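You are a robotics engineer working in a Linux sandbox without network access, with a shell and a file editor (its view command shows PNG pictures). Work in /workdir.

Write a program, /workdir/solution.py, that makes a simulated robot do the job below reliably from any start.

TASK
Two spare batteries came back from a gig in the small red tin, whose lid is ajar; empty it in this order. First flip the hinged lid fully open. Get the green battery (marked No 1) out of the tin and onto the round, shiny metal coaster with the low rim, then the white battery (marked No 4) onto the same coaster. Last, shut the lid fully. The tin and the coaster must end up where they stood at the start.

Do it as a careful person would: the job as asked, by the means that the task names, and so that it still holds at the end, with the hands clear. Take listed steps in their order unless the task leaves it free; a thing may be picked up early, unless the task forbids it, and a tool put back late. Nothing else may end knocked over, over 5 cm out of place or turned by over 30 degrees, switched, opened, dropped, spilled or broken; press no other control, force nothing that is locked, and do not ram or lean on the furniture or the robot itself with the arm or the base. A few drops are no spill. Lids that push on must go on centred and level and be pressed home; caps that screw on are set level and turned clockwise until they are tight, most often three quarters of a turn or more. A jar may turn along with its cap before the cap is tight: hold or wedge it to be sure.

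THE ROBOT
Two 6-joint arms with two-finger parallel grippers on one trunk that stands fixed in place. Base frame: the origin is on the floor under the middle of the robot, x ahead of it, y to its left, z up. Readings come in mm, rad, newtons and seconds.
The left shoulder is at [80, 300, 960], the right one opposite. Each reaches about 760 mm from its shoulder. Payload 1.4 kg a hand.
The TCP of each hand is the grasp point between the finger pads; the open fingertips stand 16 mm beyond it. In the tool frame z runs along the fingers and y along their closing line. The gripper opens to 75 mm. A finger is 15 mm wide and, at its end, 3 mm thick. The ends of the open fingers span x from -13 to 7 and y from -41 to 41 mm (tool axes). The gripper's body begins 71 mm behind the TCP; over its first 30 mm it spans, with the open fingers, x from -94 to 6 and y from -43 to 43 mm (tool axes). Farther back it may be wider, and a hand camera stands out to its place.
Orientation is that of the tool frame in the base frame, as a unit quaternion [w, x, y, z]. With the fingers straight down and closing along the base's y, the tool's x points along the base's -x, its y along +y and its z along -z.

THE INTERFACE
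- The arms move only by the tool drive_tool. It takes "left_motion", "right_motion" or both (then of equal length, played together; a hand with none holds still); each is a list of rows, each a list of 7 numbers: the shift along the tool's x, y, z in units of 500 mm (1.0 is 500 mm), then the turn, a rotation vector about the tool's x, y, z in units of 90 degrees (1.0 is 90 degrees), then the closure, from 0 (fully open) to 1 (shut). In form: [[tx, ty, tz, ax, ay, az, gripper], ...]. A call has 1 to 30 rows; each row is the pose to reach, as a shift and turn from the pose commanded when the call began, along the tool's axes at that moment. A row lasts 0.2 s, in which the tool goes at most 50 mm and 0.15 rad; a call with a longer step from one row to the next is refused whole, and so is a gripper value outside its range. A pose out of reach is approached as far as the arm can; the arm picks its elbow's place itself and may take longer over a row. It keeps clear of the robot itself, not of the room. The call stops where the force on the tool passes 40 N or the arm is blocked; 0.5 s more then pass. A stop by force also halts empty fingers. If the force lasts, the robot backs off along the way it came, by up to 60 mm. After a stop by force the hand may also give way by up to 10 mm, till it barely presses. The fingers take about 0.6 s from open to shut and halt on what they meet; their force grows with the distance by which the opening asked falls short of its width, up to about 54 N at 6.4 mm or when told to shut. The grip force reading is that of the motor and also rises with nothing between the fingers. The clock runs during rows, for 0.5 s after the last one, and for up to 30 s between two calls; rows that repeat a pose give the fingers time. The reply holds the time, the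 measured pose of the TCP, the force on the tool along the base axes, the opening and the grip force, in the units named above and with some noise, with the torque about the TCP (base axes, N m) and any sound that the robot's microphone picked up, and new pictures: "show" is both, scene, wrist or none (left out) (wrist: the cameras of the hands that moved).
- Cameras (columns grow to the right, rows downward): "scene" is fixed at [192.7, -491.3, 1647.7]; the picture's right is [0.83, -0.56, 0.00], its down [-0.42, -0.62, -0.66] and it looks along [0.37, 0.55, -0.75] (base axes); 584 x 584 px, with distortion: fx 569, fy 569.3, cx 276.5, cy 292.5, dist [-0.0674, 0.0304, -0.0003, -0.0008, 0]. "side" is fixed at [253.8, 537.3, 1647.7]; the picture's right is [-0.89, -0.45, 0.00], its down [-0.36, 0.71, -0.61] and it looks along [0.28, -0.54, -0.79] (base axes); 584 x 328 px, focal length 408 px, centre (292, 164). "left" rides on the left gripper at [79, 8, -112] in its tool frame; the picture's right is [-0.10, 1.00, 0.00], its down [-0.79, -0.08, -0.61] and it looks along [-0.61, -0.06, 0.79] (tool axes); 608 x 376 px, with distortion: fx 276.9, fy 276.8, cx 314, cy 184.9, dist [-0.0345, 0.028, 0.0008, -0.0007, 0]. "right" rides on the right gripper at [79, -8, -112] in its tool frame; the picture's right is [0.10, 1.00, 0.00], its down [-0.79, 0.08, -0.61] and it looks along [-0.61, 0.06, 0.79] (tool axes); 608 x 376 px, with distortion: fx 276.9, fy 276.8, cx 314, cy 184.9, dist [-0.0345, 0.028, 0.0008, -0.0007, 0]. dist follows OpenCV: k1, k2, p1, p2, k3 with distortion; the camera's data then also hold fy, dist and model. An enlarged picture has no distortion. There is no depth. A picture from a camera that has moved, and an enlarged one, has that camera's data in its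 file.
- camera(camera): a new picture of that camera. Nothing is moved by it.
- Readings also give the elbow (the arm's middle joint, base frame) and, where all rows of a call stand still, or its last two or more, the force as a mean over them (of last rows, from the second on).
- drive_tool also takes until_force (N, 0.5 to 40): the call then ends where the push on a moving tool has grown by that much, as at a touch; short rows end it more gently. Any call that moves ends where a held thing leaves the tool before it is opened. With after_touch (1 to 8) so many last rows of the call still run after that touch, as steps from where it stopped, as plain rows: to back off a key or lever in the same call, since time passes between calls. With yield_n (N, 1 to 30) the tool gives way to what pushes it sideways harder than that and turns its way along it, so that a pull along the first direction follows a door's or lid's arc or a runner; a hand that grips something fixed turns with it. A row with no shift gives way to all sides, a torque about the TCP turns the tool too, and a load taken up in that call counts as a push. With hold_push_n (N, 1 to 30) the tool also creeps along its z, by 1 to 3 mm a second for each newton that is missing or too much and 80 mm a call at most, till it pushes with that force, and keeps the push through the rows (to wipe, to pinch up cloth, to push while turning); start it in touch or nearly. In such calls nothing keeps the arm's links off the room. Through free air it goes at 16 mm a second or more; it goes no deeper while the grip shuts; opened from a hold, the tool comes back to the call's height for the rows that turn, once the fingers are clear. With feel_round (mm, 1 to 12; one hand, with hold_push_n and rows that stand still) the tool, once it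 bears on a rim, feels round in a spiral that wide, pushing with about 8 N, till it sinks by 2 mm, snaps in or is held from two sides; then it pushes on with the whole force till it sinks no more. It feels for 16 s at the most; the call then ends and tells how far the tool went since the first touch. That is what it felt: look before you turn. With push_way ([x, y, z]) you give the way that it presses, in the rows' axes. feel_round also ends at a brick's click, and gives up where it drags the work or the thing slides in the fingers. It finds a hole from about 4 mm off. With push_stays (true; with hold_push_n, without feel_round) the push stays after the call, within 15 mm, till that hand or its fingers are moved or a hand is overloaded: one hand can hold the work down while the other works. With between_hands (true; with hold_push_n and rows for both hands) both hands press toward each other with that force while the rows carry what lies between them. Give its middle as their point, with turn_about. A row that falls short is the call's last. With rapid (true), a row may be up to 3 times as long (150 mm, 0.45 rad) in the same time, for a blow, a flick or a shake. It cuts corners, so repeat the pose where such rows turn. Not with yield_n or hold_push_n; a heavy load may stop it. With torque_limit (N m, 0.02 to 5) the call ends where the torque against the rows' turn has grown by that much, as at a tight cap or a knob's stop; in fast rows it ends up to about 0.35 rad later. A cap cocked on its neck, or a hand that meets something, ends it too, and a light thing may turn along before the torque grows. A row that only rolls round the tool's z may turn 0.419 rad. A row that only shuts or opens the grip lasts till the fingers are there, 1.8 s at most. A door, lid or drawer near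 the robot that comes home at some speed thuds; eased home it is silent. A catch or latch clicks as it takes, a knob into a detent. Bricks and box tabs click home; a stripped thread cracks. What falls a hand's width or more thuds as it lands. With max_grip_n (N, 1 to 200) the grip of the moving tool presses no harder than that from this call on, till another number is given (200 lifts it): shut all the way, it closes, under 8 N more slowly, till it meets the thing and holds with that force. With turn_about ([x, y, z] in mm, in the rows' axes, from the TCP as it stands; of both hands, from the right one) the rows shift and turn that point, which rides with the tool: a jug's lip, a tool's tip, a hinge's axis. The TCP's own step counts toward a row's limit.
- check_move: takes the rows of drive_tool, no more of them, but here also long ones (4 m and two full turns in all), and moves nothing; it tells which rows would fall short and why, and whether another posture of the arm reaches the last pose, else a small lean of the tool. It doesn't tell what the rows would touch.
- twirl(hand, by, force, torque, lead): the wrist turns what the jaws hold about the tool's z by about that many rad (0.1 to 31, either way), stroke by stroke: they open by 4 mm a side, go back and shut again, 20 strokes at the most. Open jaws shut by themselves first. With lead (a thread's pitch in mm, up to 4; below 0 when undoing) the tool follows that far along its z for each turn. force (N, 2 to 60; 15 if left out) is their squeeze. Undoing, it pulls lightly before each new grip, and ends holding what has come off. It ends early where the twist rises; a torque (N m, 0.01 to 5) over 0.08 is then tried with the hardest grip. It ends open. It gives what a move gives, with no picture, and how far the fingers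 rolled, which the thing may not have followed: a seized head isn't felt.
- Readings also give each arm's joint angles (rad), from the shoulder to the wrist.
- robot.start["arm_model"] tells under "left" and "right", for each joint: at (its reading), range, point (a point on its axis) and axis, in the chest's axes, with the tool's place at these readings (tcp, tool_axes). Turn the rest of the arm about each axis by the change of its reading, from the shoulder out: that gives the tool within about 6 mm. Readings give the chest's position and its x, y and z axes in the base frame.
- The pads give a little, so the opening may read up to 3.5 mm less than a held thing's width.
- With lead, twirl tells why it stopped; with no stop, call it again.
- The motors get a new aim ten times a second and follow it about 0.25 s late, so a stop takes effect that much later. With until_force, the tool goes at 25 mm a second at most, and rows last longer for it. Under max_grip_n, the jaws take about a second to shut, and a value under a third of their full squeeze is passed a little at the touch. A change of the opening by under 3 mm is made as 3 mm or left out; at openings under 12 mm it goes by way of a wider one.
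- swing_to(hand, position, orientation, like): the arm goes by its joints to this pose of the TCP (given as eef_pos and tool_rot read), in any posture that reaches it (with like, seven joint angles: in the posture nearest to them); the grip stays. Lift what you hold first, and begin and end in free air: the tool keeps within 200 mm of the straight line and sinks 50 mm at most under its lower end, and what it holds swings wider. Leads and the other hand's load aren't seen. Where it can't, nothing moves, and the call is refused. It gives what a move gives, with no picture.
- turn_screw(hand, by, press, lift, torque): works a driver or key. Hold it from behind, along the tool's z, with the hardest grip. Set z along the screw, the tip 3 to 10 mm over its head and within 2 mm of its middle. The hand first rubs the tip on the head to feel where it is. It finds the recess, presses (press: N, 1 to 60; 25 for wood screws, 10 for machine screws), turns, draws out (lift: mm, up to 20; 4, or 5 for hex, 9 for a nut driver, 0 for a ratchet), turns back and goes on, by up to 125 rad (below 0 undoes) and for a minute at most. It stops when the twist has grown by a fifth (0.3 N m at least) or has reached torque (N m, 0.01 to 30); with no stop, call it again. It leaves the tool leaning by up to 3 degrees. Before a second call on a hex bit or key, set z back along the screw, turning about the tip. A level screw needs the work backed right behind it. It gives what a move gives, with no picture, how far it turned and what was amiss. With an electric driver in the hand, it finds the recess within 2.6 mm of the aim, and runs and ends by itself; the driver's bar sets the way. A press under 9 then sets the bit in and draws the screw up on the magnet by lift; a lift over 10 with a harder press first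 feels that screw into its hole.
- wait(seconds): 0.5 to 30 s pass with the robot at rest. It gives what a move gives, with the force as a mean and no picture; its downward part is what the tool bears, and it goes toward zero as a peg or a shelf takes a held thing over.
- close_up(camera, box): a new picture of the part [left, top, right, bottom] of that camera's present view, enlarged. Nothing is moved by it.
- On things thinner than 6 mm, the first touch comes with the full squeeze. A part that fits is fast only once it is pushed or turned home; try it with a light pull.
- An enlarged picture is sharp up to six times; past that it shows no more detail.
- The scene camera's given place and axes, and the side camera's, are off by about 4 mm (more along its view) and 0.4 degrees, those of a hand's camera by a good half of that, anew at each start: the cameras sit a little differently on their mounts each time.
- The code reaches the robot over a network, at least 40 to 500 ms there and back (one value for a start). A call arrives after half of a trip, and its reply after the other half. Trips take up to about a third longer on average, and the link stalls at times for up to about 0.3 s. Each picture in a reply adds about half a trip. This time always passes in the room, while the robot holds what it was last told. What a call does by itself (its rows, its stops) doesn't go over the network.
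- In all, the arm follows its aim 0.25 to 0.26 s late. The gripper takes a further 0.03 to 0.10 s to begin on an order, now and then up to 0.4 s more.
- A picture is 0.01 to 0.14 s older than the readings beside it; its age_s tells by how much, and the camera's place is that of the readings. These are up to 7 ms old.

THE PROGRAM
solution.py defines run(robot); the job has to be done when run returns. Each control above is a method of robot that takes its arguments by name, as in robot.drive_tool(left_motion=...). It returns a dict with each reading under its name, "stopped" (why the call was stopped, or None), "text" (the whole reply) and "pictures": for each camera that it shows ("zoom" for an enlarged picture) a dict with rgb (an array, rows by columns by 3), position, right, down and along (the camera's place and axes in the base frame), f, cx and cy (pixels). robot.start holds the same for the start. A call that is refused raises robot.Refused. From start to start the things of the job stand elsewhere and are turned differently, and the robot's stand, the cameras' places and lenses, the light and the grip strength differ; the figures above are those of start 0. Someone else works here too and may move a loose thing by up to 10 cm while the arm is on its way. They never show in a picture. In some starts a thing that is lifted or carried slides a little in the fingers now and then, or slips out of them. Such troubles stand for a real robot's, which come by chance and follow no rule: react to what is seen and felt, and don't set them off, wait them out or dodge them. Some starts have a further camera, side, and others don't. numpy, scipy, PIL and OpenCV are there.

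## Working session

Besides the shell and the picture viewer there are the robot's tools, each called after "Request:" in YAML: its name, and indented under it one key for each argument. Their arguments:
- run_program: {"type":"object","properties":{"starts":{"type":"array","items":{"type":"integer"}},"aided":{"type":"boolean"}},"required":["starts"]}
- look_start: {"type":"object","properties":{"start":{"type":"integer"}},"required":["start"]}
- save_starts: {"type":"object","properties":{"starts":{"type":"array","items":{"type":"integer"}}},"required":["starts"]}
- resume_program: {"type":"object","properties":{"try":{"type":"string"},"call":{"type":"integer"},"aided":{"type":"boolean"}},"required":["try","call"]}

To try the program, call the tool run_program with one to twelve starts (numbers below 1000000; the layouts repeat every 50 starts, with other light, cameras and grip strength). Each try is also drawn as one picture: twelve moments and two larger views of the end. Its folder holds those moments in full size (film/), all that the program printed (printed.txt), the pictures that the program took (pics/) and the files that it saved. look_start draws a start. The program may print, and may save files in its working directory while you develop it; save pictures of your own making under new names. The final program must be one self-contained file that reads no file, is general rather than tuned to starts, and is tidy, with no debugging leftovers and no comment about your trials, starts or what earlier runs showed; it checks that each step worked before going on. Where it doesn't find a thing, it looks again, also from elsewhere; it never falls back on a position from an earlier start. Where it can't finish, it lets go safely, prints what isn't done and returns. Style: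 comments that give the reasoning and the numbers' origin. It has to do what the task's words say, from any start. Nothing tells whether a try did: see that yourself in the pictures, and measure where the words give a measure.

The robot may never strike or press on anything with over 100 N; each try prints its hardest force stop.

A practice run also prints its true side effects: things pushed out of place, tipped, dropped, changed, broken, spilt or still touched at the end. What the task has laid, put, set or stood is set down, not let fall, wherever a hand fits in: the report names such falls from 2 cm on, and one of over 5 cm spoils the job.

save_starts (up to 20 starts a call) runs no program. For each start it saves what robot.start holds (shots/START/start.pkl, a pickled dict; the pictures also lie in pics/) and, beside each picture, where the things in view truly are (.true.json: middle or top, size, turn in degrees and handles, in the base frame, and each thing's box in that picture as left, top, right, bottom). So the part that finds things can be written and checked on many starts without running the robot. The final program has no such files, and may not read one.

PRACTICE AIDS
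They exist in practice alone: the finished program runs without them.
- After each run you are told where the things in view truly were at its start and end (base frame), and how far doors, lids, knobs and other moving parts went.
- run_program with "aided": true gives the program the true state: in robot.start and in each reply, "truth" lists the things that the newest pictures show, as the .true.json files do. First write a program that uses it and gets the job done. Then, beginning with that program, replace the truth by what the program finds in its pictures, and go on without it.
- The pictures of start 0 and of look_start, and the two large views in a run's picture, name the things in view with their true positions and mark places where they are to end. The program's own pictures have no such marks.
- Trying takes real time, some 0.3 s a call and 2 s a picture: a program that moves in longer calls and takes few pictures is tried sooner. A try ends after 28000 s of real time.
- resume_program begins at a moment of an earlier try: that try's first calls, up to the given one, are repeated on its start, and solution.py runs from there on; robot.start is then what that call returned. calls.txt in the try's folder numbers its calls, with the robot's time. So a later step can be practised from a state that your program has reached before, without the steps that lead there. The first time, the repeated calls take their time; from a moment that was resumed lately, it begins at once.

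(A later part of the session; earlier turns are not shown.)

Request:
run_program:
  starts: [503,521,535,546,548,513,518,508]

```text
start 503: the program ran to its end; ended at 439 s after 205 calls; force stops 0; side effects: pick tin was pushed out of place; picture: runs/050_start503/film.png
truly, at the start (base frame, mm): pick tin lid middle [621.0, 1.0, 971.0], turned to 29.6 degrees (shut 0.0, open 115.0); rechargeable battery middle [608.0, 10.0, 942.0], turned -90.0 degrees; metal coaster middle [745.0, -70.0, 937.0], turned 71.0 degrees; rechargeable battery middle [633.0, -10.0, 942.0], turned -90.0 degrees; keypad full stop key middle [620.0, 288.0, 946.0], slid to -0.0 (shut 0.0, open 2.0); keypad zero key middle [620.0, 316.0, 946.0], slid to -0.0 (shut 0.0, open 2.0); clear key middle [620.0, 269.0, 946.0], slid to -0.0 (shut 0.0, open 2.0); right arrow key middle [620.0, 349.0, 946.0], slid to -0.0 (shut 0.0, open 2.0); down arrow key middle [620.0, 368.0, 946.0], slid to -0.0 (shut 0.0, open 2.0); left arrow key middle [620.0, 386.0, 946.0], slid to -0.0 (shut 0.0, open 2.0); keypad two key middle [640.0, 306.0, 947.0], slid to -0.0 (shut 0.0, open 2.0); keypad three key middle [640.0, 288.0, 947.0], slid to -0.0 (shut 0.0, open 2.0); keypad one key middle [640.0, 325.0, 947.0], slid to -0.0 (shut 0.0, open 2.0); keypad enter key middle [640.0, 269.0, 947.0], slid to -0.0 (shut 0.0, open 2.0); right control key middle [620.0, 416.0, 946.0], slid to -0.0 (shut 0.0, open 2.0); up arrow key middle [640.0, 368.0, 947.0], slid to -0.0 (shut 0.0, open 2.0)
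truly, at the end (base frame, mm): pick tin lid middle [620.0, 54.0, 986.0], turned to 115.0 degrees (shut 0.0, open 115.0); rechargeable battery middle [744.0, -91.0, 948.0], turned -47.0 degrees; metal coaster middle [745.0, -70.0, 937.0], turned 71.0 degrees; rechargeable battery middle [639.0, 5.0, 942.0], turned -10.0 degrees; keypad full stop key middle [620.0, 288.0, 946.0], slid to -0.0 (shut 0.0, open 2.0); keypad zero key middle [620.0, 316.0, 946.0], slid to -0.0 (shut 0.0, open 2.0); clear key middle [620.0, 269.0, 946.0], slid to -0.0 (shut 0.0, open 2.0); right arrow key middle [620.0, 349.0, 946.0], slid to -0.0 (shut 0.0, open 2.0); down arrow key middle [620.0, 368.0, 946.0], slid to -0.0 (shut 0.0, open 2.0); left arrow key middle [620.0, 386.0, 946.0], slid to -0.0 (shut 0.0, open 2.0); keypad two key middle [640.0, 306.0, 947.0], slid to -0.0 (shut 0.0, open 2.0); keypad three key middle [640.0, 288.0, 947.0], slid to -0.0 (shut 0.0, open 2.0); keypad one key middle [640.0, 325.0, 947.0], slid to -0.0 (shut 0.0, open 2.0); keypad enter key middle [640.0, 269.0, 947.0], slid to -0.0 (shut 0.0, open 2.0); up arrow key middle [640.0, 368.0, 947.0], slid to -0.0 (shut 0.0, open 2.0); right control key middle [620.0, 416.0, 946.0], slid to -0.0 (shut 0.0, open 2.0)
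truly, parts that move: pick tin lid turns from 0 (shut) to 115 (open) degrees: 29.6 at the start, 29.6 to 115 on the way, 115 at the end; keypad full stop key slides from 0 (shut) to 2 (open) mm: -0 at the start, -0 to -0 on the way, -0 at the end; keypad zero key slides from 0 (shut) to 2 (open) mm: -0 at the start, -0 to -0 on the way, -0 at the end; clear key slides from 0 (shut) to 2 (open) mm: -0 at the start, -0 to -0 on the way, -0 at the end; right arrow key slides from 0 (shut) to 2 (open) mm: -0 at the start, -0 to -0 on the way, -0 at the end; down arrow key slides from 0 (shut) to 2 (open) mm: -0 at the start, -0 to -0 on the way, -0 at the end; left arrow key slides from 0 (shut) to 2 (open) mm: -0 at the start, -0 to -0 on the way, -0 at the end; keypad two key slides from 0 (shut) to 2 (open) mm: -0 at the start, -0 to -0 on the way, -0 at the end
Trying again: the fingers closed to 1 mm instead of on the white battery
Trying again: the tin was not seen where it was expected
Trying again: the white battery or the coaster is out of reach
Trying again: the white battery or the coaster is out of reach
Trying again: the white battery or the coaster is out of reach
Trying again: the white battery or the coaster is out of reach
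Trying again: the white battery or the coaster is out of reach
Trying again: the white battery or the coaster is out of reach
Trying again: the white battery or the coaster is out of reach
Trying again: the white battery or the coaster is out of reach
Trying again: the white battery or the coaster is out of reach
Trying again: the white battery or the coaster is out of reach
Trying again: the white battery or the coaster is out of reach
Trying again: the white battery or the coaster is out of reach
Trying again: the white battery or the coaster is out of reach
Trying again: the white battery or the coaster is out of reach
Trying again: the white battery or the coaster is out of reach
Trying again: the white battery or the coaster is out of reach
Trying again: the white battery or the coaster is out of reach
Trying again: the white battery or the coaster is out of reach
Stopped, as it went wrong too often. Not done: lay the white battery on the coaster; shut the lid; see that both batteries still lie on the coaster

start 521: the program ran to its end; ended at 475 s after 220 calls; force stops 0; side effects: none; picture: runs/050_start521/film.png
truly, at the start (base frame, mm): pick tin lid middle [621.0, 1.0, 971.0], turned to 29.5 degrees (shut 0.0, open 115.0); rechargeable battery middle [608.0, 10.0, 942.0], turned -90.0 degrees; metal coaster middle [780.0, -126.0, 937.0], turned -148.0 degrees; rechargeable battery middle [633.0, -11.0, 942.0], turned -90.0 degrees; keypad full stop key middle [620.0, 288.0, 946.0], slid to -0.0 (shut 0.0, open 2.0); keypad zero key middle [620.0, 316.0, 946.0], slid to -0.0 (shut 0.0, open 2.0); clear key middle [620.0, 269.0, 946.0], slid to -0.0 (shut 0.0, open 2.0); right arrow key middle [620.0, 349.0, 946.0], slid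 to -0.0 (shut 0.0, open 2.0); down arrow key middle [620.0, 368.0, 946.0], slid to -0.0 (shut 0.0, open 2.0); left arrow key middle [620.0, 386.0, 946.0], slid to -0.0 (shut 0.0, open 2.0); keypad two key middle [640.0, 306.0, 947.0], slid to -0.0 (shut 0.0, open 2.0); keypad three key middle [640.0, 288.0, 947.0], slid to -0.0 (shut 0.0, open 2.0); keypad one key middle [640.0, 325.0, 947.0], slid to -0.0 (shut 0.0, open 2.0); keypad enter key middle [640.0, 269.0, 947.0], slid to -0.0 (shut 0.0, open 2.0); right control key middle [620.0, 416.0, 946.0], slid to -0.0 (shut 0.0, open 2.0); up arrow key middle [640.0, 368.0, 947.0], slid to -0.0 (shut 0.0, open 2.0)
truly, at the end (base frame, mm): pick tin lid middle [617.0, -3.0, 954.0], turned to -0.0 degrees (shut 0.0, open 115.0); rechargeable battery middle [780.0, -151.0, 948.0], turned -57.0 degrees; metal coaster middle [781.0, -125.0, 937.0], turned -148.0 degrees; rechargeable battery middle [761.0, -124.0, 948.0], turned -43.0 degrees; keypad full stop key middle [620.0, 288.0, 946.0], slid to -0.0 (shut 0.0, open 2.0); keypad zero key middle [620.0, 316.0, 946.0], slid to -0.0 (shut 0.0, open 2.0); clear key middle [620.0, 269.0, 946.0], slid to -0.0 (shut 0.0, open 2.0); right arrow key middle [620.0, 349.0, 946.0], slid to -0.0 (shut 0.0, open 2.0); down arrow key middle [620.0, 368.0, 946.0], slid to -0.0 (shut 0.0, open 2.0); left arrow key middle [620.0, 386.0, 946.0], slid to -0.0 (shut 0.0, open 2.0); keypad two key middle [640.0, 306.0, 947.0], slid to -0.0 (shut 0.0, open 2.0); keypad three key middle [640.0, 288.0, 947.0], slid to -0.0 (shut 0.0, open 2.0); keypad one key middle [640.0, 325.0, 947.0], slid to -0.0 (shut 0.0, open 2.0); keypad enter key middle [640.0, 269.0, 947.0], slid to -0.0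 (shut 0.0, open 2.0); up arrow key middle [640.0, 368.0, 947.0], slid to -0.0 (shut 0.0, open 2.0); right control key middle [620.0, 416.0, 946.0], slid to -0.0 (shut 0.0, open 2.0)
truly, parts that move: pick tin lid turns from 0 (shut) to 115 (open) degrees: 29.5 at the start, -0 to 115 on the way, -0 at the end; keypad full stop key slides from 0 (shut) to 2 (open) mm: -0 at the start, -0 to -0 on the way, -0 at the end; keypad zero key slides from 0 (shut) to 2 (open) mm: -0 at the start, -0 to -0 on the way, -0 at the end; clear key slides from 0 (shut) to 2 (open) mm: -0 at the start, -0 to -0 on the way, -0 at the end; right arrow key slides from 0 (shut) to 2 (open) mm: -0 at the start, -0 to -0 on the way, -0 at the end; down arrow key slides from 0 (shut) to 2 (open) mm: -0 at the start, -0 to -0 on the way, -0 at the end; left arrow key slides from 0 (shut) to 2 (open) mm: -0 at the start, -0 to -0 on the way, -0 at the end; keypad two key slides from 0 (shut) to 2 (open) mm: -0 at the start, -0 to -0 on the way, -0 at the end
Trying again: the fingers closed to 0 mm instead of on the green battery

start 535: the program ran to its end; ended at 649 s after 317 calls; force stops 0; side effects: none; picture: runs/050_start535/film.png
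truly, at the start (base frame, mm): pick tin lid middle [621.0, 101.0, 971.0], turned to 29.5 degrees (shut 0.0, open 115.0); rechargeable battery middle [608.0, 110.0, 942.0], turned -90.0 degrees; metal coaster middle [764.0, -7.0, 937.0], turned 118.0 degrees; rechargeable battery middle [633.0, 89.0, 942.0], turned -90.0 degrees; clear key middle [620.0, 369.0, 946.0], slid to -0.0 (shut 0.0, open 2.0); keypad full stop key middle [620.0, 388.0, 946.0], slid to -0.0 (shut 0.0, open 2.0); keypad zero key middle [620.0, 416.0, 946.0], slid to -0.0 (shut 0.0, open 2.0); keypad enter key middle [640.0, 369.0, 947.0], slid to -0.0 (shut 0.0, open 2.0); keypad three key middle [640.0, 388.0, 947.0], slid to -0.0 (shut 0.0, open 2.0); keypad two key middle [640.0, 406.0, 947.0], slid to -0.0 (shut 0.0, open 2.0); right arrow key middle [620.0, 449.0, 946.0], slid to -0.0 (shut 0.0, open 2.0); keypad equals key middle [661.0, 369.0, 948.0], slid to -0.0 (shut 0.0, open 2.0); keypad one key middle [640.0, 425.0, 947.0], slid to -0.0 (shut 0.0, open 2.0); down arrow key middle [620.0, 468.0, 946.0], slid to -0.0 (shut 0.0, open 2.0); keypad six key middle [661.0, 388.0, 948.0], slid to -0.0 (shut 0.0, open 2.0); mouse pad middle [685.0, -301.0, 934.0], turned -90.0 degrees
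truly, at the end (base frame, mm): pick tin lid middle [617.0, 97.0, 954.0], turned to -0.0 degrees (shut 0.0, open 115.0); rechargeable battery middle [751.0, -29.0, 948.0], turned -85.0 degrees; metal coaster middle [764.0, -7.0, 937.0], turned 118.0 degrees; rechargeable battery middle [746.0, 8.0, 948.0], turned -106.0 degrees; clear key middle [620.0, 369.0, 946.0], slid to -0.0 (shut 0.0, open 2.0); keypad full stop key middle [620.0, 388.0, 946.0], slid to -0.0 (shut 0.0, open 2.0); keypad enter key middle [640.0, 369.0, 947.0], slid to -0.0 (shut 0.0, open 2.0); keypad zero key middle [620.0, 416.0, 946.0], slid to -0.0 (shut 0.0, open 2.0); keypad three key middle [640.0, 388.0, 947.0], slid to -0.0 (shut 0.0, open 2.0); keypad two key middle [640.0, 406.0, 947.0], slid to -0.0 (shut 0.0, open 2.0); keypad equals key middle [661.0, 369.0, 948.0], slid to -0.0 (shut 0.0, open 2.0); right arrow key middle [620.0, 449.0, 946.0], slid to -0.0 (shut 0.0, open 2.0); keypad one key middle [640.0, 425.0, 947.0], slid to -0.0 (shut 0.0, open 2.0); keypad six key middle [661.0, 388.0, 948.0], slid to -0.0 (shut 0.0, open 2.0); down arrow key middle [620.0, 468.0, 946.0], slid to -0.0 (shut 0.0, open 2.0); keypad five key middle [661.0, 406.0, 948.0], slid to -0.0 (shut 0.0, open 2.0)
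truly, parts that move: pick tin lid turns from 0 (shut) to 115 (open) degrees: 29.5 at the start, -0 to 115 on the way, -0 at the end; clear key slides from 0 (shut) to 2 (open) mm: -0 at the start, -0 to -0 on the way, -0 at the end; keypad full stop key slides from 0 (shut) to 2 (open) mm: -0 at the start, -0 to -0 on the way, -0 at the end; keypad zero key slides from 0 (shut) to 2 (open) mm: -0 at the start, -0 to -0 on the way, -0 at the end; keypad enter key slides from 0 (shut) to 2 (open) mm: -0 at the start, -0 to -0 on the way, -0 at the end; keypad three key slides from 0 (shut) to 2 (open) mm: -0 at the start, -0 to -0 on the way, -0 at the end; keypad two key slides from 0 (shut) to 2 (open) mm: -0 at the start, -0 to -0 on the way, -0 at the end; right arrow key slides from 0 (shut) to 2 (open) mm: -0 at the start, -0 to -0 on the way, -0 at the end
Trying again: the tin was not seen where it was expected
Trying again: the tin was not seen where it was expected
Trying again: the right arm stopped in row 10 (right hand): the held thing left the tool; the commanded pose is now the measured one
Trying again: the right arm stopped in row 8 (right hand): the held thing left the tool; the commanded pose is now the measured one
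Trying again: the fingers closed to 0 mm instead of on the green battery
Trying again: the right arm stopped in row 11 (right hand): the held thing left the tool; the commanded pose is now the measured one

start 546: the program ran to its end; ended at 448 s after 213 calls; force stops 0; side effects: none; picture: runs/050_start546/film.png
truly, at the start (base frame, mm): pick tin lid middle [621.0, 101.0, 971.0], turned to 29.6 degrees (shut 0.0, open 115.0); rechargeable battery middle [608.0, 110.0, 942.0], turned -90.0 degrees; metal coaster middle [760.0, -11.0, 937.0], turned -67.0 degrees; rechargeable battery middle [633.0, 90.0, 942.0], turned -90.0 degrees; clear key middle [620.0, 369.0, 946.0], slid to -0.0 (shut 0.0, open 2.0); keypad full stop key middle [620.0, 388.0, 946.0], slid to -0.0 (shut 0.0, open 2.0); keypad zero key middle [620.0, 416.0, 946.0], slid to -0.0 (shut 0.0, open 2.0); keypad enter key middle [640.0, 369.0, 947.0], slid to -0.0 (shut 0.0, open 2.0); keypad three key middle [640.0, 388.0, 947.0], slid to -0.0 (shut 0.0, open 2.0); keypad two key middle [640.0, 406.0, 947.0], slid to -0.0 (shut 0.0, open 2.0); right arrow key middle [620.0, 449.0, 946.0], slid to -0.0 (shut 0.0, open 2.0); keypad equals key middle [661.0, 369.0, 948.0], slid to -0.0 (shut 0.0, open 2.0); keypad one key middle [640.0, 425.0, 947.0], slid to -0.0 (shut 0.0, open 2.0); down arrow key middle [620.0, 468.0, 946.0], slid to -0.0 (shut 0.0, open 2.0); keypad six key middle [661.0, 388.0, 948.0], slid to -0.0 (shut 0.0, open 2.0); mouse pad middle [685.0, -301.0, 934.0], turned -90.0 degrees
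truly, at the end (base frame, mm): pick tin lid middle [617.0, 97.0, 954.0], turned to -0.0 degrees (shut 0.0, open 115.0); rechargeable battery middle [758.0, -29.0, 948.0], turned -35.0 degrees; metal coaster middle [760.0, -11.0, 937.0], turned -67.0 degrees; rechargeable battery middle [739.0, -10.0, 948.0], turned -37.0 degrees; clear key middle [620.0, 369.0, 946.0], slid to -0.0 (shut 0.0, open 2.0); keypad full stop key middle [620.0, 388.0, 946.0], slid to -0.0 (shut 0.0, open 2.0); keypad enter key middle [640.0, 369.0, 947.0], slid to -0.0 (shut 0.0, open 2.0); keypad zero key middle [620.0, 416.0, 946.0], slid to -0.0 (shut 0.0, open 2.0); keypad three key middle [640.0, 388.0, 947.0], slid to -0.0 (shut 0.0, open 2.0); keypad two key middle [640.0, 406.0, 947.0], slid to -0.0 (shut 0.0, open 2.0); keypad equals key middle [661.0, 369.0, 948.0], slid to -0.0 (shut 0.0, open 2.0); right arrow key middle [620.0, 449.0, 946.0], slid to -0.0 (shut 0.0, open 2.0); keypad one key middle [640.0, 425.0, 947.0], slid to -0.0 (shut 0.0, open 2.0); keypad six key middle [661.0, 388.0, 948.0], slid to -0.0 (shut 0.0, open 2.0); down arrow key middle [620.0, 468.0, 946.0], slid to -0.0 (shut 0.0, open 2.0); keypad five key middle [661.0, 406.0, 948.0], slid to -0.0 (shut 0.0, open 2.0)
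truly, parts that move: pick tin lid turns from 0 (shut) to 115 (open) degrees: 29.6 at the start, -0 to 114.8 on the way, -0 at the end; clear key slides from 0 (shut) to 2 (open) mm: -0 at the start, -0 to -0 on the way, -0 at the end; keypad full stop key slides from 0 (shut) to 2 (open) mm: -0 at the start, -0 to -0 on the way, -0 at the end; keypad zero key slides from 0 (shut) to 2 (open) mm: -0 at the start, -0 to -0 on the way, -0 at the end; keypad enter key slides from 0 (shut) to 2 (open) mm: -0 at the start, -0 to -0 on the way, -0 at the end; keypad three key slides from 0 (shut) to 2 (open) mm: -0 at the start, -0 to -0 on the way, -0 at the end; keypad two key slides from 0 (shut) to 2 (open) mm: -0 at the start, -0 to -0 on the way, -0 at the end; right arrow key slides from 0 (shut) to 2 (open) mm: -0 at the start, -0 to -0 on the way, -0 at the end
Trying again: the tin was not seen where it was expected

start 548: the program ran to its end; ended at 476 s after 214 calls; force stops 0; side effects: none; picture: runs/050_start548/film.png
truly, at the start (base frame, mm): pick tin lid middle [621.0, 101.0, 971.0], turned to 29.6 degrees (shut 0.0, open 115.0); rechargeable battery middle [608.0, 110.0, 942.0], turned -90.0 degrees; metal coaster middle [767.0, 9.0, 937.0], turned -101.0 degrees; rechargeable battery middle [633.0, 90.0, 942.0], turned -90.0 degrees; clear key middle [620.0, 369.0, 946.0], slid to -0.0 (shut 0.0, open 2.0); keypad full stop key middle [620.0, 388.0, 946.0], slid to -0.0 (shut 0.0, open 2.0); keypad zero key middle [620.0, 416.0, 946.0], slid to -0.0 (shut 0.0, open 2.0); keypad enter key middle [640.0, 369.0, 947.0], slid to -0.0 (shut 0.0, open 2.0); keypad three key middle [640.0, 388.0, 947.0], slid to -0.0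 (shut 0.0, open 2.0); keypad two key middle [640.0, 406.0, 947.0], slid to -0.0 (shut 0.0, open 2.0); right arrow key middle [620.0, 449.0, 946.0], slid to -0.0 (shut 0.0, open 2.0); keypad equals key middle [661.0, 369.0, 948.0], slid to -0.0 (shut 0.0, open 2.0); keypad one key middle [640.0, 425.0, 947.0], slid to -0.0 (shut 0.0, open 2.0); down arrow key middle [620.0, 468.0, 946.0], slid to -0.0 (shut 0.0, open 2.0); keypad six key middle [661.0, 388.0, 948.0], slid to -0.0 (shut 0.0, open 2.0); mouse pad middle [685.0, -301.0, 934.0], turned -90.0 degrees
truly, at the end (base frame, mm): pick tin lid middle [617.0, 97.0, 954.0], turned to -0.0 degrees (shut 0.0, open 115.0); rechargeable battery middle [771.0, -12.0, 948.0], turned -38.0 degrees; metal coaster middle [767.0, 9.0, 937.0], turned -101.0 degrees; rechargeable battery middle [749.0, 5.0, 948.0], turned -34.0 degrees; clear key middle [620.0, 369.0, 946.0], slid to -0.0 (shut 0.0, open 2.0); keypad full stop key middle [620.0, 388.0, 946.0], slid to -0.0 (shut 0.0, open 2.0); keypad enter key middle [640.0, 369.0, 947.0], slid to -0.0 (shut 0.0, open 2.0); keypad zero key middle [620.0, 416.0, 946.0], slid to -0.0 (shut 0.0, open 2.0); keypad three key middle [640.0, 388.0, 947.0], slid to -0.0 (shut 0.0, open 2.0); keypad two key middle [640.0, 406.0, 947.0], slid to -0.0 (shut 0.0, open 2.0); keypad equals key middle [661.0, 369.0, 948.0], slid to -0.0 (shut 0.0, open 2.0); right arrow key middle [620.0, 449.0, 946.0], slid to -0.0 (shut 0.0, open 2.0); keypad one key middle [640.0, 425.0, 947.0], slid to -0.0 (shut 0.0, open 2.0); keypad six key middle [661.0, 388.0, 948.0], slid to -0.0 (shut 0.0, open 2.0); down arrow key middle [620.0, 468.0, 946.0], slid to -0.0 (shut 0.0, open 2.0); keypad five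 key middle [661.0, 406.0, 948.0], slid to -0.0 (shut 0.0, open 2.0)
truly, parts that move: pick tin lid turns from 0 (shut) to 115 (open) degrees: 29.6 at the start, -0 to 115 on the way, -0 at the end; clear key slides from 0 (shut) to 2 (open) mm: -0 at the start, -0 to -0 on the way, -0 at the end; keypad full stop key slides from 0 (shut) to 2 (open) mm: -0 at the start, -0 to -0 on the way, -0 at the end; keypad zero key slides from 0 (shut) to 2 (open) mm: -0 at the start, -0 to -0 on the way, -0 at the end; keypad enter key slides from 0 (shut) to 2 (open) mm: -0 at the start, -0 to -0 on the way, -0 at the end; keypad three key slides from 0 (shut) to 2 (open) mm: -0 at the start, -0 to -0 on the way, -0 at the end; keypad two key slides from 0 (shut) to 2 (open) mm: -0 at the start, -0 to -0 on the way, -0 at the end; right arrow key slides from 0 (shut) to 2 (open) mm: -0 at the start, -0 to -0 on the way, -0 at the end
Trying again: the fingers closed to 1 mm instead of on the green battery

start 513: the program ran to its end; ended at 397 s after 177 calls; force stops 0; side effects: none; picture: runs/050_start513/film.png
truly, at the start (base frame, mm): pick tin lid middle [571.0, 101.0, 971.0], turned to 29.6 degrees (shut 0.0, open 115.0); rechargeable battery middle [558.0, 110.0, 942.0], turned -90.0 degrees; metal coaster middle [703.0, 39.0, 937.0], turned -129.0 degrees; rechargeable battery middle [583.0, 90.0, 942.0], turned -90.0 degrees; clear key middle [570.0, 369.0, 946.0], slid to -0.0 (shut 0.0, open 2.0); keypad full stop key middle [570.0, 388.0, 946.0], slid to -0.0 (shut 0.0, open 2.0); keypad zero key middle [570.0, 416.0, 946.0], slid to -0.0 (shut 0.0, open 2.0); keypad enter key middle [590.0, 369.0, 947.0], slid to -0.0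 (shut 0.0, open 2.0); keypad three key middle [590.0, 388.0, 947.0], slid to -0.0 (shut 0.0, open 2.0); right arrow key middle [570.0, 449.0, 946.0], slid to -0.0 (shut 0.0, open 2.0); keypad two key middle [590.0, 406.0, 947.0], slid to -0.0 (shut 0.0, open 2.0); keypad one key middle [590.0, 425.0, 947.0], slid to -0.0 (shut 0.0, open 2.0); down arrow key middle [570.0, 468.0, 946.0], slid to -0.0 (shut 0.0, open 2.0); keypad equals key middle [611.0, 369.0, 948.0], slid to -0.0 (shut 0.0, open 2.0); keypad six key middle [611.0, 388.0, 948.0], slid to -0.0 (shut 0.0, open 2.0); left arrow key middle [570.0, 486.0, 946.0], slid to -0.0 (shut 0.0, open 2.0)
truly, at the end (base frame, mm): pick tin lid middle [567.0, 97.0, 954.0], turned to -0.0 degrees (shut 0.0, open 115.0); rechargeable battery middle [694.0, 25.0, 948.0], turned -89.0 degrees; metal coaster middle [704.0, 39.0, 937.0], turned -129.0 degrees; rechargeable battery middle [695.0, 52.0, 948.0], turned -97.0 degrees; clear key middle [570.0, 369.0, 946.0], slid to -0.0 (shut 0.0, open 2.0); keypad full stop key middle [570.0, 388.0, 946.0], slid to -0.0 (shut 0.0, open 2.0); keypad zero key middle [570.0, 416.0, 946.0], slid to -0.0 (shut 0.0, open 2.0); keypad enter key middle [590.0, 369.0, 947.0], slid to -0.0 (shut 0.0, open 2.0); keypad three key middle [590.0, 388.0, 947.0], slid to -0.0 (shut 0.0, open 2.0); keypad two key middle [590.0, 406.0, 947.0], slid to -0.0 (shut 0.0, open 2.0); right arrow key middle [570.0, 449.0, 946.0], slid to -0.0 (shut 0.0, open 2.0); keypad equals key middle [611.0, 369.0, 948.0], slid to -0.0 (shut 0.0, open 2.0); keypad one key middle [590.0, 425.0, 947.0], slid to -0.0 (shut 0.0, open 2.0); down arrow key middle [570.0, 468.0, 946.0], slid to -0.0 (shut 0.0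, open 2.0); keypad six key middle [611.0, 388.0, 948.0], slid to -0.0 (shut 0.0, open 2.0); keypad five key middle [611.0, 406.0, 948.0], slid to -0.0 (shut 0.0, open 2.0)
truly, parts that move: pick tin lid turns from 0 (shut) to 115 (open) degrees: 29.6 at the start, -0 to 115 on the way, -0 at the end; clear key slides from 0 (shut) to 2 (open) mm: -0 at the start, -0 to -0 on the way, -0 at the end; keypad full stop key slides from 0 (shut) to 2 (open) mm: -0 at the start, -0 to -0 on the way, -0 at the end; keypad zero key slides from 0 (shut) to 2 (open) mm: -0 at the start, -0 to -0 on the way, -0 at the end; keypad enter key slides from 0 (shut) to 2 (open) mm: -0 at the start, -0 to -0 on the way, -0 at the end; keypad three key slides from 0 (shut) to 2 (open) mm: -0 at the start, -0 to -0 on the way, -0 at the end; right arrow key slides from 0 (shut) to 2 (open) mm: -0 at the start, -0 to -0 on the way, -0 at the end; keypad two key slides from 0 (shut) to 2 (open) mm: -0 at the start, -0 to -0 on the way, -0 at the end

start 518: the program ran to its end; ended at 370 s after 164 calls; force stops 0; side effects: none; picture: runs/050_start518/film.png
truly, at the start (base frame, mm): pick tin lid middle [571.0, 51.0, 971.0], turned to 29.6 degrees (shut 0.0, open 115.0); rechargeable battery middle [558.0, 60.0, 942.0], turned -90.0 degrees; metal coaster middle [679.0, -73.0, 937.0], turned -105.0 degrees; rechargeable battery middle [583.0, 40.0, 942.0], turned -90.0 degrees; clear key middle [570.0, 319.0, 946.0], slid to -0.0 (shut 0.0, open 2.0); keypad full stop key middle [570.0, 338.0, 946.0], slid to -0.0 (shut 0.0, open 2.0); keypad zero key middle [570.0, 366.0, 946.0], slid to -0.0 (shut 0.0, open 2.0); right arrow key middle [570.0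, 399.0, 946.0], slid to -0.0 (shut 0.0, open 2.0); keypad enter key middle [590.0, 319.0, 947.0], slid to -0.0 (shut 0.0, open 2.0); keypad three key middle [590.0, 338.0, 947.0], slid to -0.0 (shut 0.0, open 2.0); down arrow key middle [570.0, 418.0, 946.0], slid to -0.0 (shut 0.0, open 2.0); keypad two key middle [590.0, 356.0, 947.0], slid to -0.0 (shut 0.0, open 2.0); keypad one key middle [590.0, 375.0, 947.0], slid to -0.0 (shut 0.0, open 2.0); left arrow key middle [570.0, 436.0, 946.0], slid to -0.0 (shut 0.0, open 2.0); keypad equals key middle [611.0, 319.0, 948.0], slid to -0.0 (shut 0.0, open 2.0); keypad six key middle [611.0, 338.0, 948.0], slid to -0.0 (shut 0.0, open 2.0)
truly, at the end (base frame, mm): pick tin lid middle [568.0, 47.0, 954.0], turned to -0.0 degrees (shut 0.0, open 115.0); rechargeable battery middle [671.0, -65.0, 948.0], turned 111.0 degrees; metal coaster middle [679.0, -73.0, 937.0], turned -105.0 degrees; rechargeable battery middle [679.0, -94.0, 948.0], turned -69.0 degrees; clear key middle [570.0, 319.0, 946.0], slid to -0.0 (shut 0.0, open 2.0); keypad full stop key middle [570.0, 338.0, 946.0], slid to -0.0 (shut 0.0, open 2.0); keypad zero key middle [570.0, 366.0, 946.0], slid to -0.0 (shut 0.0, open 2.0); right arrow key middle [570.0, 399.0, 946.0], slid to -0.0 (shut 0.0, open 2.0); keypad enter key middle [590.0, 319.0, 947.0], slid to -0.0 (shut 0.0, open 2.0); keypad three key middle [590.0, 338.0, 947.0], slid to -0.0 (shut 0.0, open 2.0); keypad two key middle [590.0, 356.0, 947.0], slid to -0.0 (shut 0.0, open 2.0); down arrow key middle [570.0, 418.0, 946.0], slid to -0.0 (shut 0.0, open 2.0); keypad one key middle [590.0, 375.0, 947.0], slid to -0.0 (shut 0.0, open 2.0); left arrow key middle [570.0, 436.0, 946.0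], slid to -0.0 (shut 0.0, open 2.0); keypad equals key middle [611.0, 319.0, 948.0], slid to -0.0 (shut 0.0, open 2.0); keypad six key middle [611.0, 338.0, 948.0], slid to -0.0 (shut 0.0, open 2.0)
truly, parts that move: pick tin lid turns from 0 (shut) to 115 (open) degrees: 29.6 at the start, -0 to 113.8 on the way, -0 at the end; clear key slides from 0 (shut) to 2 (open) mm: -0 at the start, -0 to -0 on the way, -0 at the end; keypad full stop key slides from 0 (shut) to 2 (open) mm: -0 at the start, -0 to -0 on the way, -0 at the end; keypad zero key slides from 0 (shut) to 2 (open) mm: -0 at the start, -0 to -0 on the way, -0 at the end; right arrow key slides from 0 (shut) to 2 (open) mm: -0 at the start, -0 to -0 on the way, -0 at the end; keypad enter key slides from 0 (shut) to 2 (open) mm: -0 at the start, -0 to -0 on the way, -0 at the end; keypad three key slides from 0 (shut) to 2 (open) mm: -0 at the start, -0 to -0 on the way, -0 at the end; down arrow key slides from 0 (shut) to 2 (open) mm: -0 at the start, -0 to -0 on the way, -0 at the end
Trying again: the fingers closed to 0 mm instead of on the green battery

start 508: the program ran to its end; ended at 233 s after 112 calls; force stops 0; side effects: none; picture: runs/050_start508/film.png
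truly, at the start (base frame, mm): pick tin lid middle [521.0, 151.0, 971.0], turned to 29.6 degrees (shut 0.0, open 115.0); rechargeable battery middle [508.0, 160.0, 942.0], turned -90.0 degrees; metal coaster middle [565.0, 0.0, 937.0], turned 89.0 degrees; rechargeable battery middle [533.0, 140.0, 942.0], turned -90.0 degrees; desk up key middle [382.0, -496.0, 887.0], slid to -0.0 (shut 0.0, open 2.0); desk down key middle [382.0, -522.0, 887.0], slid to -0.0 (shut 0.0, open 2.0); sit key middle [382.0, -548.0, 887.0], slid to -0.0 (shut 0.0, open 2.0); pick tin middle [520.0, 150.0, 943.0], turned -40.0 degrees; clear key middle [520.0, 419.0, 946.0], slid to -0.0 (shut 0.0, open 2.0); desk mat middle [582.0, 163.0, 931.0], turned -90.0 degrees; keypad full stop key middle [520.0, 438.0, 946.0], slid to -0.0 (shut 0.0, open 2.0); keypad enter key middle [540.0, 419.0, 947.0], slid to -0.0 (shut 0.0, open 2.0); keypad three key middle [540.0, 438.0, 947.0], slid to -0.0 (shut 0.0, open 2.0); keypad zero key middle [520.0, 466.0, 946.0], slid to -0.0 (shut 0.0, open 2.0); keypad equals key middle [561.0, 419.0, 948.0], slid to -0.0 (shut 0.0, open 2.0); mouse pad middle [585.0, -251.0, 934.0], turned -90.0 degrees
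truly, at the end (base frame, mm): pick tin lid middle [518.0, 147.0, 954.0], turned to -0.0 degrees (shut 0.0, open 115.0); rechargeable battery middle [568.0, 11.0, 948.0], turned -121.0 degrees; metal coaster middle [565.0, 0.0, 937.0], turned 89.0 degrees; rechargeable battery middle [555.0, -17.0, 948.0], turned -121.0 degrees; desk up key middle [382.0, -496.0, 887.0], slid to -0.0 (shut 0.0, open 2.0); desk down key middle [382.0, -522.0, 887.0], slid to -0.0 (shut 0.0, open 2.0); sit key middle [382.0, -548.0, 887.0], slid to -0.0 (shut 0.0, open 2.0); pick tin middle [520.0, 150.0, 943.0], turned -40.0 degrees; clear key middle [520.0, 419.0, 946.0], slid to -0.0 (shut 0.0, open 2.0); desk mat middle [582.0, 163.0, 932.0], turned -90.0 degrees; keypad full stop key middle [520.0, 438.0, 946.0], slid to -0.0 (shut 0.0, open 2.0); keypad enter key middle [540.0, 419.0, 947.0], slid to -0.0 (shut 0.0, open 2.0); keypad three key middle [540.0, 438.0, 947.0], slid to -0.0 (shut 0.0, open 2.0); keypad equals key middle [561.0, 419.0, 948.0], slid to -0.0 (shut 0.0, open 2.0); keypad zero key middle [520.0, 466.0, 946.0], slid to -0.0 (shut 0.0, open 2.0); mouse pad middle [585.0, -251.0, 934.0], turned -90.0 degrees
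truly, parts that move: pick tin lid turns from 0 (shut) to 115 (open) degrees: 29.6 at the start, -0 to 113.5 on the way, -0 at the end; desk up key slides from 0 (shut) to 2 (open) mm: -0 at the start, -0 to -0 on the way, -0 at the end; desk down key slides from 0 (shut) to 2 (open) mm: -0 at the start, -0 to -0 on the way, -0 at the end; sit key slides from 0 (shut) to 2 (open) mm: -0 at the start, -0 to -0 on the way, -0 at the end; clear key slides from 0 (shut) to 2 (open) mm: -0 at the start, -0 to -0 on the way, -0 at the end; keypad full stop key slides from 0 (shut) to 2 (open) mm: -0 at the start, -0 to -0 on the way, -0 at the end; keypad enter key slides from 0 (shut) to 2 (open) mm: -0 at the start, -0 to -0 on the way, -0 at the end; keypad three key slides from 0 (shut) to 2 (open) mm: -0 at the start, -0 to -0 on the way, -0 at the end
```

```bash
cd /workdir/runs/050_start503; n=$(grep -n "^Trying" log.txt | head -1 | cut -d: -f1); sed -n "$((n-22)),$((n+32))p" log.txt | cut -c1-160
```

```text
Done: lay the green battery on the coaster
    right to [ 649.1 -120.  1035.1] miss [2.9 1.3 5.1] w 75.0 t 223.8 F [-0.6, 0.2, -2.1]
  [36] fit coaster right q 1.00 s 0.3 tin [626.4  -0.7] yaw -39.7 lid 115.1 co [750.8 -70.5] desk 934.3 0.1s
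  [37] green 0.77 coaster [750.  -92.  949.3] yaw 43 true None 0.4s
    right to [ 566.1  -31.9 1032.3] miss [ 0.5 -0.8  0.3] w 75.0 t 227.4 F [2.2, 1.5, 0.7]
  [38] fit tin right q 0.85 s 1.3 tin [626.6  -0.8] yaw -39.9 lid 114.9 co [750.3 -70.4] desk 934.4 0.1s
  [39] white 0.95 tin [637.8 -18.3 943.4] yaw 2 true None 0.4s
PLAN right 50/21 -> right 50/21 1.0s
    right to [ 649.2 -120.  1033.8] miss [1.2 1.2 2.1] w 75.0 t 232.0 F [-0.5, 0.0, 1.7]
  [40] fit coaster right q 1.00 s 0.6 tin [626.5  -0.7] yaw -39.9 lid 114.9 co [750.4 -70.6] desk 934.3 0.1s
  [41] green 0.76 coaster [749.5 -91.8 949.3] yaw 44 true None 0.4s
    right to [ 567.5  -32.9 1031.3] miss [ 0.1 -0.2 -0.1] w 75.0 t 235.6 F [1.2, -0.2, -1.2]
  [42] fit tin right q 0.90 s 0.9 tin [626.4  -0.6] yaw -39.8 lid 114.8 co [750.5 -70.9] desk 934.4 0.1s
  [43] white 0.95 tin [638.6 -18.  943.4] yaw -2 true None 0.4s
PICK white cost 17.8 w 32.0 at [609.6 -19.3 951.6]
    open 32.0 -> 33.0 t 240.2
    right to [608.6 -23.1 974.3] miss [ 0.3  0.2 -0.2] w 33.0 t 247.1 F [-3.4, -1.4, -0.2]
  [44] fit tin right q 0.99 s 1.5 tin [626.4  -0.6] yaw -40.0 lid 115.3 co [750.4 -70.9] desk 934.3 0.1s
    right to [608.9 -24.8 975.3] miss [-0.4  0.2  0.8] w 33.0 t 249.2 F [-4.5, -2.8, -0.9]
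    right to [608.8 -24.9 941.5] miss [-0.4 -0.5 -4. ] w 33.0 t 252.1 F [6.2, 4.4, 1.7]
    open 0.0 -> 1.3 t 255.2
    open 32.0 -> 32.3 t 256.6
Trying again: the fingers closed to 1 mm instead of on the white battery
    right to [610.6 -27.  970. ] miss [ 0.8 -0.5 -5.9] w 32.3 t 259.5 F [0.1, -0.5, -1.6]
    right to [ 635.4  -94.3 1031.6] miss [ 0.9 -0.1 -0.3] w 74.7 t 264.7 F [2.9, 0.7, 2.6]
  [45] fit coaster right q 0.95 s 1.0 tin [626.4  -0.6] yaw -40.0 lid 115.2 co [750.5 -70.7] desk 934.3 0.1s
  [46] green 0.83 coaster [749.4 -91.9 949.3] yaw 43 true None 0.3s
    right to [ 565.4  -35.5 1031. ] miss [-0.7 -0.5  3.6] w 74.7 t 268.0 F [1.1, 1.6, -1.3]
  [47] fit tin right q 0.11 s 3.8 tin [623.3   3.6] yaw -38.8 lid 115.3 co [750.7 -71.3] desk 934.2 0.1s
  [48] fit tin scene q 0.40 s 3.9 tin [629.9 116.5] yaw -182.4 lid 118.1 co [750.5 -70.7] desk 934.3 0.3s
  [49] fit tin scene q 0.82 s 0.6 tin [619.1   7.5] yaw -9.5 lid 110.0 co [750.3 -70.8] desk 934.3 0.3s
  [50] fit tin scene q 0.81 s 1.0 tin [619.1   7.5] yaw -9.4 lid 109.7 co [750.3 -70.8] desk 934.3 0.3s
  [51] fit tin side q 0.93 s 0.6 tin [619.2   7. ] yaw -9.5 lid 115.0 co [750.4 -70.7] desk 934.1 0.4s
Trying again: the tin was not seen where it was expected
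    right to [ 635.1  -93.2 1030.5] miss [ 1.   2.5 -1.4] w 74.7 t 274.7 F [-1.0, -0.4, 1.6]
  [52] fit coaster right q 0.92 s 0.4 tin [619.2   7. ] yaw -9.5 lid 115.0 co [750.4 -70.7] desk 934.1 0.1s
  [53] green 0.84 coaster [749.1 -92.  949.1] yaw 42 true None 0.3s
    right to [ 566.6  -55.3 1018.8] miss [ 0.7 -0.4  2.2] w 74.7 t 278.5 F [5.1, 2.3, 1.3]
  [54] fit tin right q 1.00 s 1.3 tin [619.2   6.7] yaw -9.4 lid 115.3 co [750.8 -70.8] desk 934.1 0.1s
  [55] white 0.88 tin [645.9   4.1 943.1] yaw 80 true None 0.3s
NO PLAN
Trying again: the white battery or the coaster is out of reach
    right to [ 634.7  -93.7 1030. ] miss [0.5 1.  1.4] w 74.7 t 283.1 F [-4.3, -1.8, -1.7]
  [56] fit coaster right q 0.92 s 1.0 tin [619.2   6.7] yaw -9.5 lid 115.3 co [750.8 -70.5] desk 934.2 0.1s
  [57] green 0.85 coaster [749.5 -91.8 949.2] yaw 42 true None 0.3s
    right to [ 476.7  -27.5 1119.3] miss [ 0.4  0.3 -0.7] w 74.7 t 287.1 F [-0.8, -0.4, -2.4]
  [58] fit tin right q 1.00 s 0.6 tin [619.2   6.7] yaw -9.5 lid 115.2 co [750.8 -70.5] desk 934.1 0.1s
  [59] white 0.99 tin [646.5   3.5 943.1] yaw 72 true None 0.3s
NO PLAN
Trying again: the white battery or the coaster is out of reach
    right to [ 634.5  -92.3 1029.9] miss [1.4 0.4 1.3] w 74.7 t 291.9 F [-2.1, -0.5, 1.3]
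  [60] fit coaster right q 0.94 s 0.8 tin [619.2   6.7] yaw -9.5 lid 115.2 co [750.9 -70.7] desk 934.1 0.0s
  [61] green 0.85 coaster [749.4 -91.9 949.1] yaw 42 true None 0.3s
    right to [ 551.2   -9.1 1030.6] miss [-0.4 -2.2  3.3] w 74.7 t 295.4 F [-2.4, -1.0, -1.7]
  [62] fit tin right q 0.99 s 1.4 tin [619.2   6.7] yaw -9.6 lid 115.2 co [751.  -70.8] desk 934.1 0.1s
```

View /workdir/runs/050_start503/film.png

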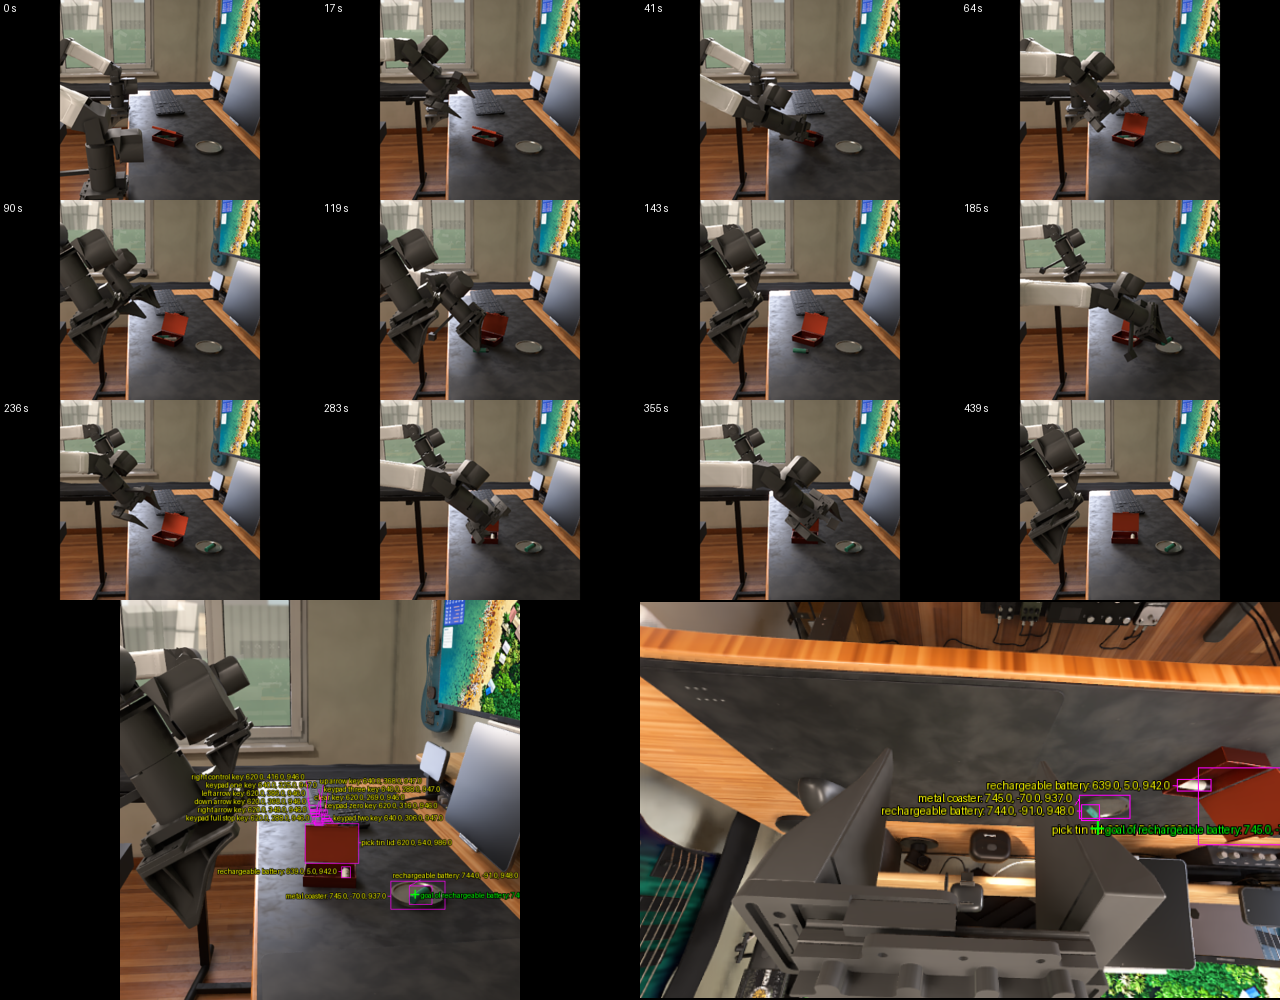

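```bash
cd /workdir/runs/050_start503; cat ../../dev/tile.py | head -20; grep "PLAN\|PICK\|LAY\|white" log.txt | head -20 | cut -c1-130; python3 - <<'EOF'
import cv2,numpy as np
ims=[cv2.imread(f) for f in ['d43_b_white.jpg','d44_tin_right.jpg','d55_b_white.jpg']]
import glob
f=sorted(glob.glob('d*_b_white.jpg'))[0];ims=[cv2.imread(f)]+ims
ims=[cv2.resize(i,(608,376)) for i in ims]
cv2.imwrite('/tmp/t.png',np.vstack([np.hstack(ims[:2]),np.hstack(ims[2:])]))
EOF
```

```text
import sys,numpy as np,cv2
from PIL import Image
out=sys.argv[1];n=int(sys.argv[2]);fs=sys.argv[3:]
ims=[np.array(Image.open(f).convert('RGB')) for f in fs]
H=max(i.shape[0] for i in ims);W=max(i.shape[1] for i in ims)
rows=(len(ims)+n-1)//n
M=np.zeros((rows*H,n*W,3),np.uint8)
for k,i in enumerate(ims):
    i=i.copy();cv2.putText(i,fs[k].split('/')[-1][:-4],(5,18),0,0.55,(255,255,0),2)
    M[k//n*H:k//n*H+i.shape[0],k%n*W:k%n*W+i.shape[1]]=i
Image.fromarray(M).save(out)
  [17] white 0.92 tin [637.8 -10.6 943.6] yaw -2 true None 0.3s
PLAN left 43/9 -> right 50/21 1.2s
  [22] white 0.83 tin [638.6 -11.9 943.3] yaw 3 true None 0.3s
PICK green cost 16.1 w 20.0 at [598.7   9.1 952.4]
LAY green cost 5.7 at [589.7 -85.9 944.2] yaw -15 twist -12 slope -3
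PLAN right 50/21 -> right 50/21 0.8s
PICK green cost 4.9 w 32.0 at [567.8 -78.6 949.7]
LAY green cost 7.3 at [739.1 -99.3 949.4] yaw 42 twist -31 slope 0
  [39] white 0.95 tin [637.8 -18.3 943.4] yaw 2 true None 0.4s
PLAN right 50/21 -> right 50/21 1.0s
  [43] white 0.95 tin [638.6 -18.  943.4] yaw -2 true None 0.4s
PICK white cost 17.8 w 32.0 at [609.6 -19.3 951.6]
Trying again: the fingers closed to 1 mm instead of on the white battery
  [55] white 0.88 tin [645.9   4.1 943.1] yaw 80 true None 0.3s
NO PLAN
Trying again: the white battery or the coaster is out of reach
  [59] white 0.99 tin [646.5   3.5 943.1] yaw 72 true None 0.3s
NO PLAN
Trying again: the white battery or the coaster is out of reach
  [63] white 0.97 tin [645.9   4.5 943.1] yaw 84 true None 0.3s
```

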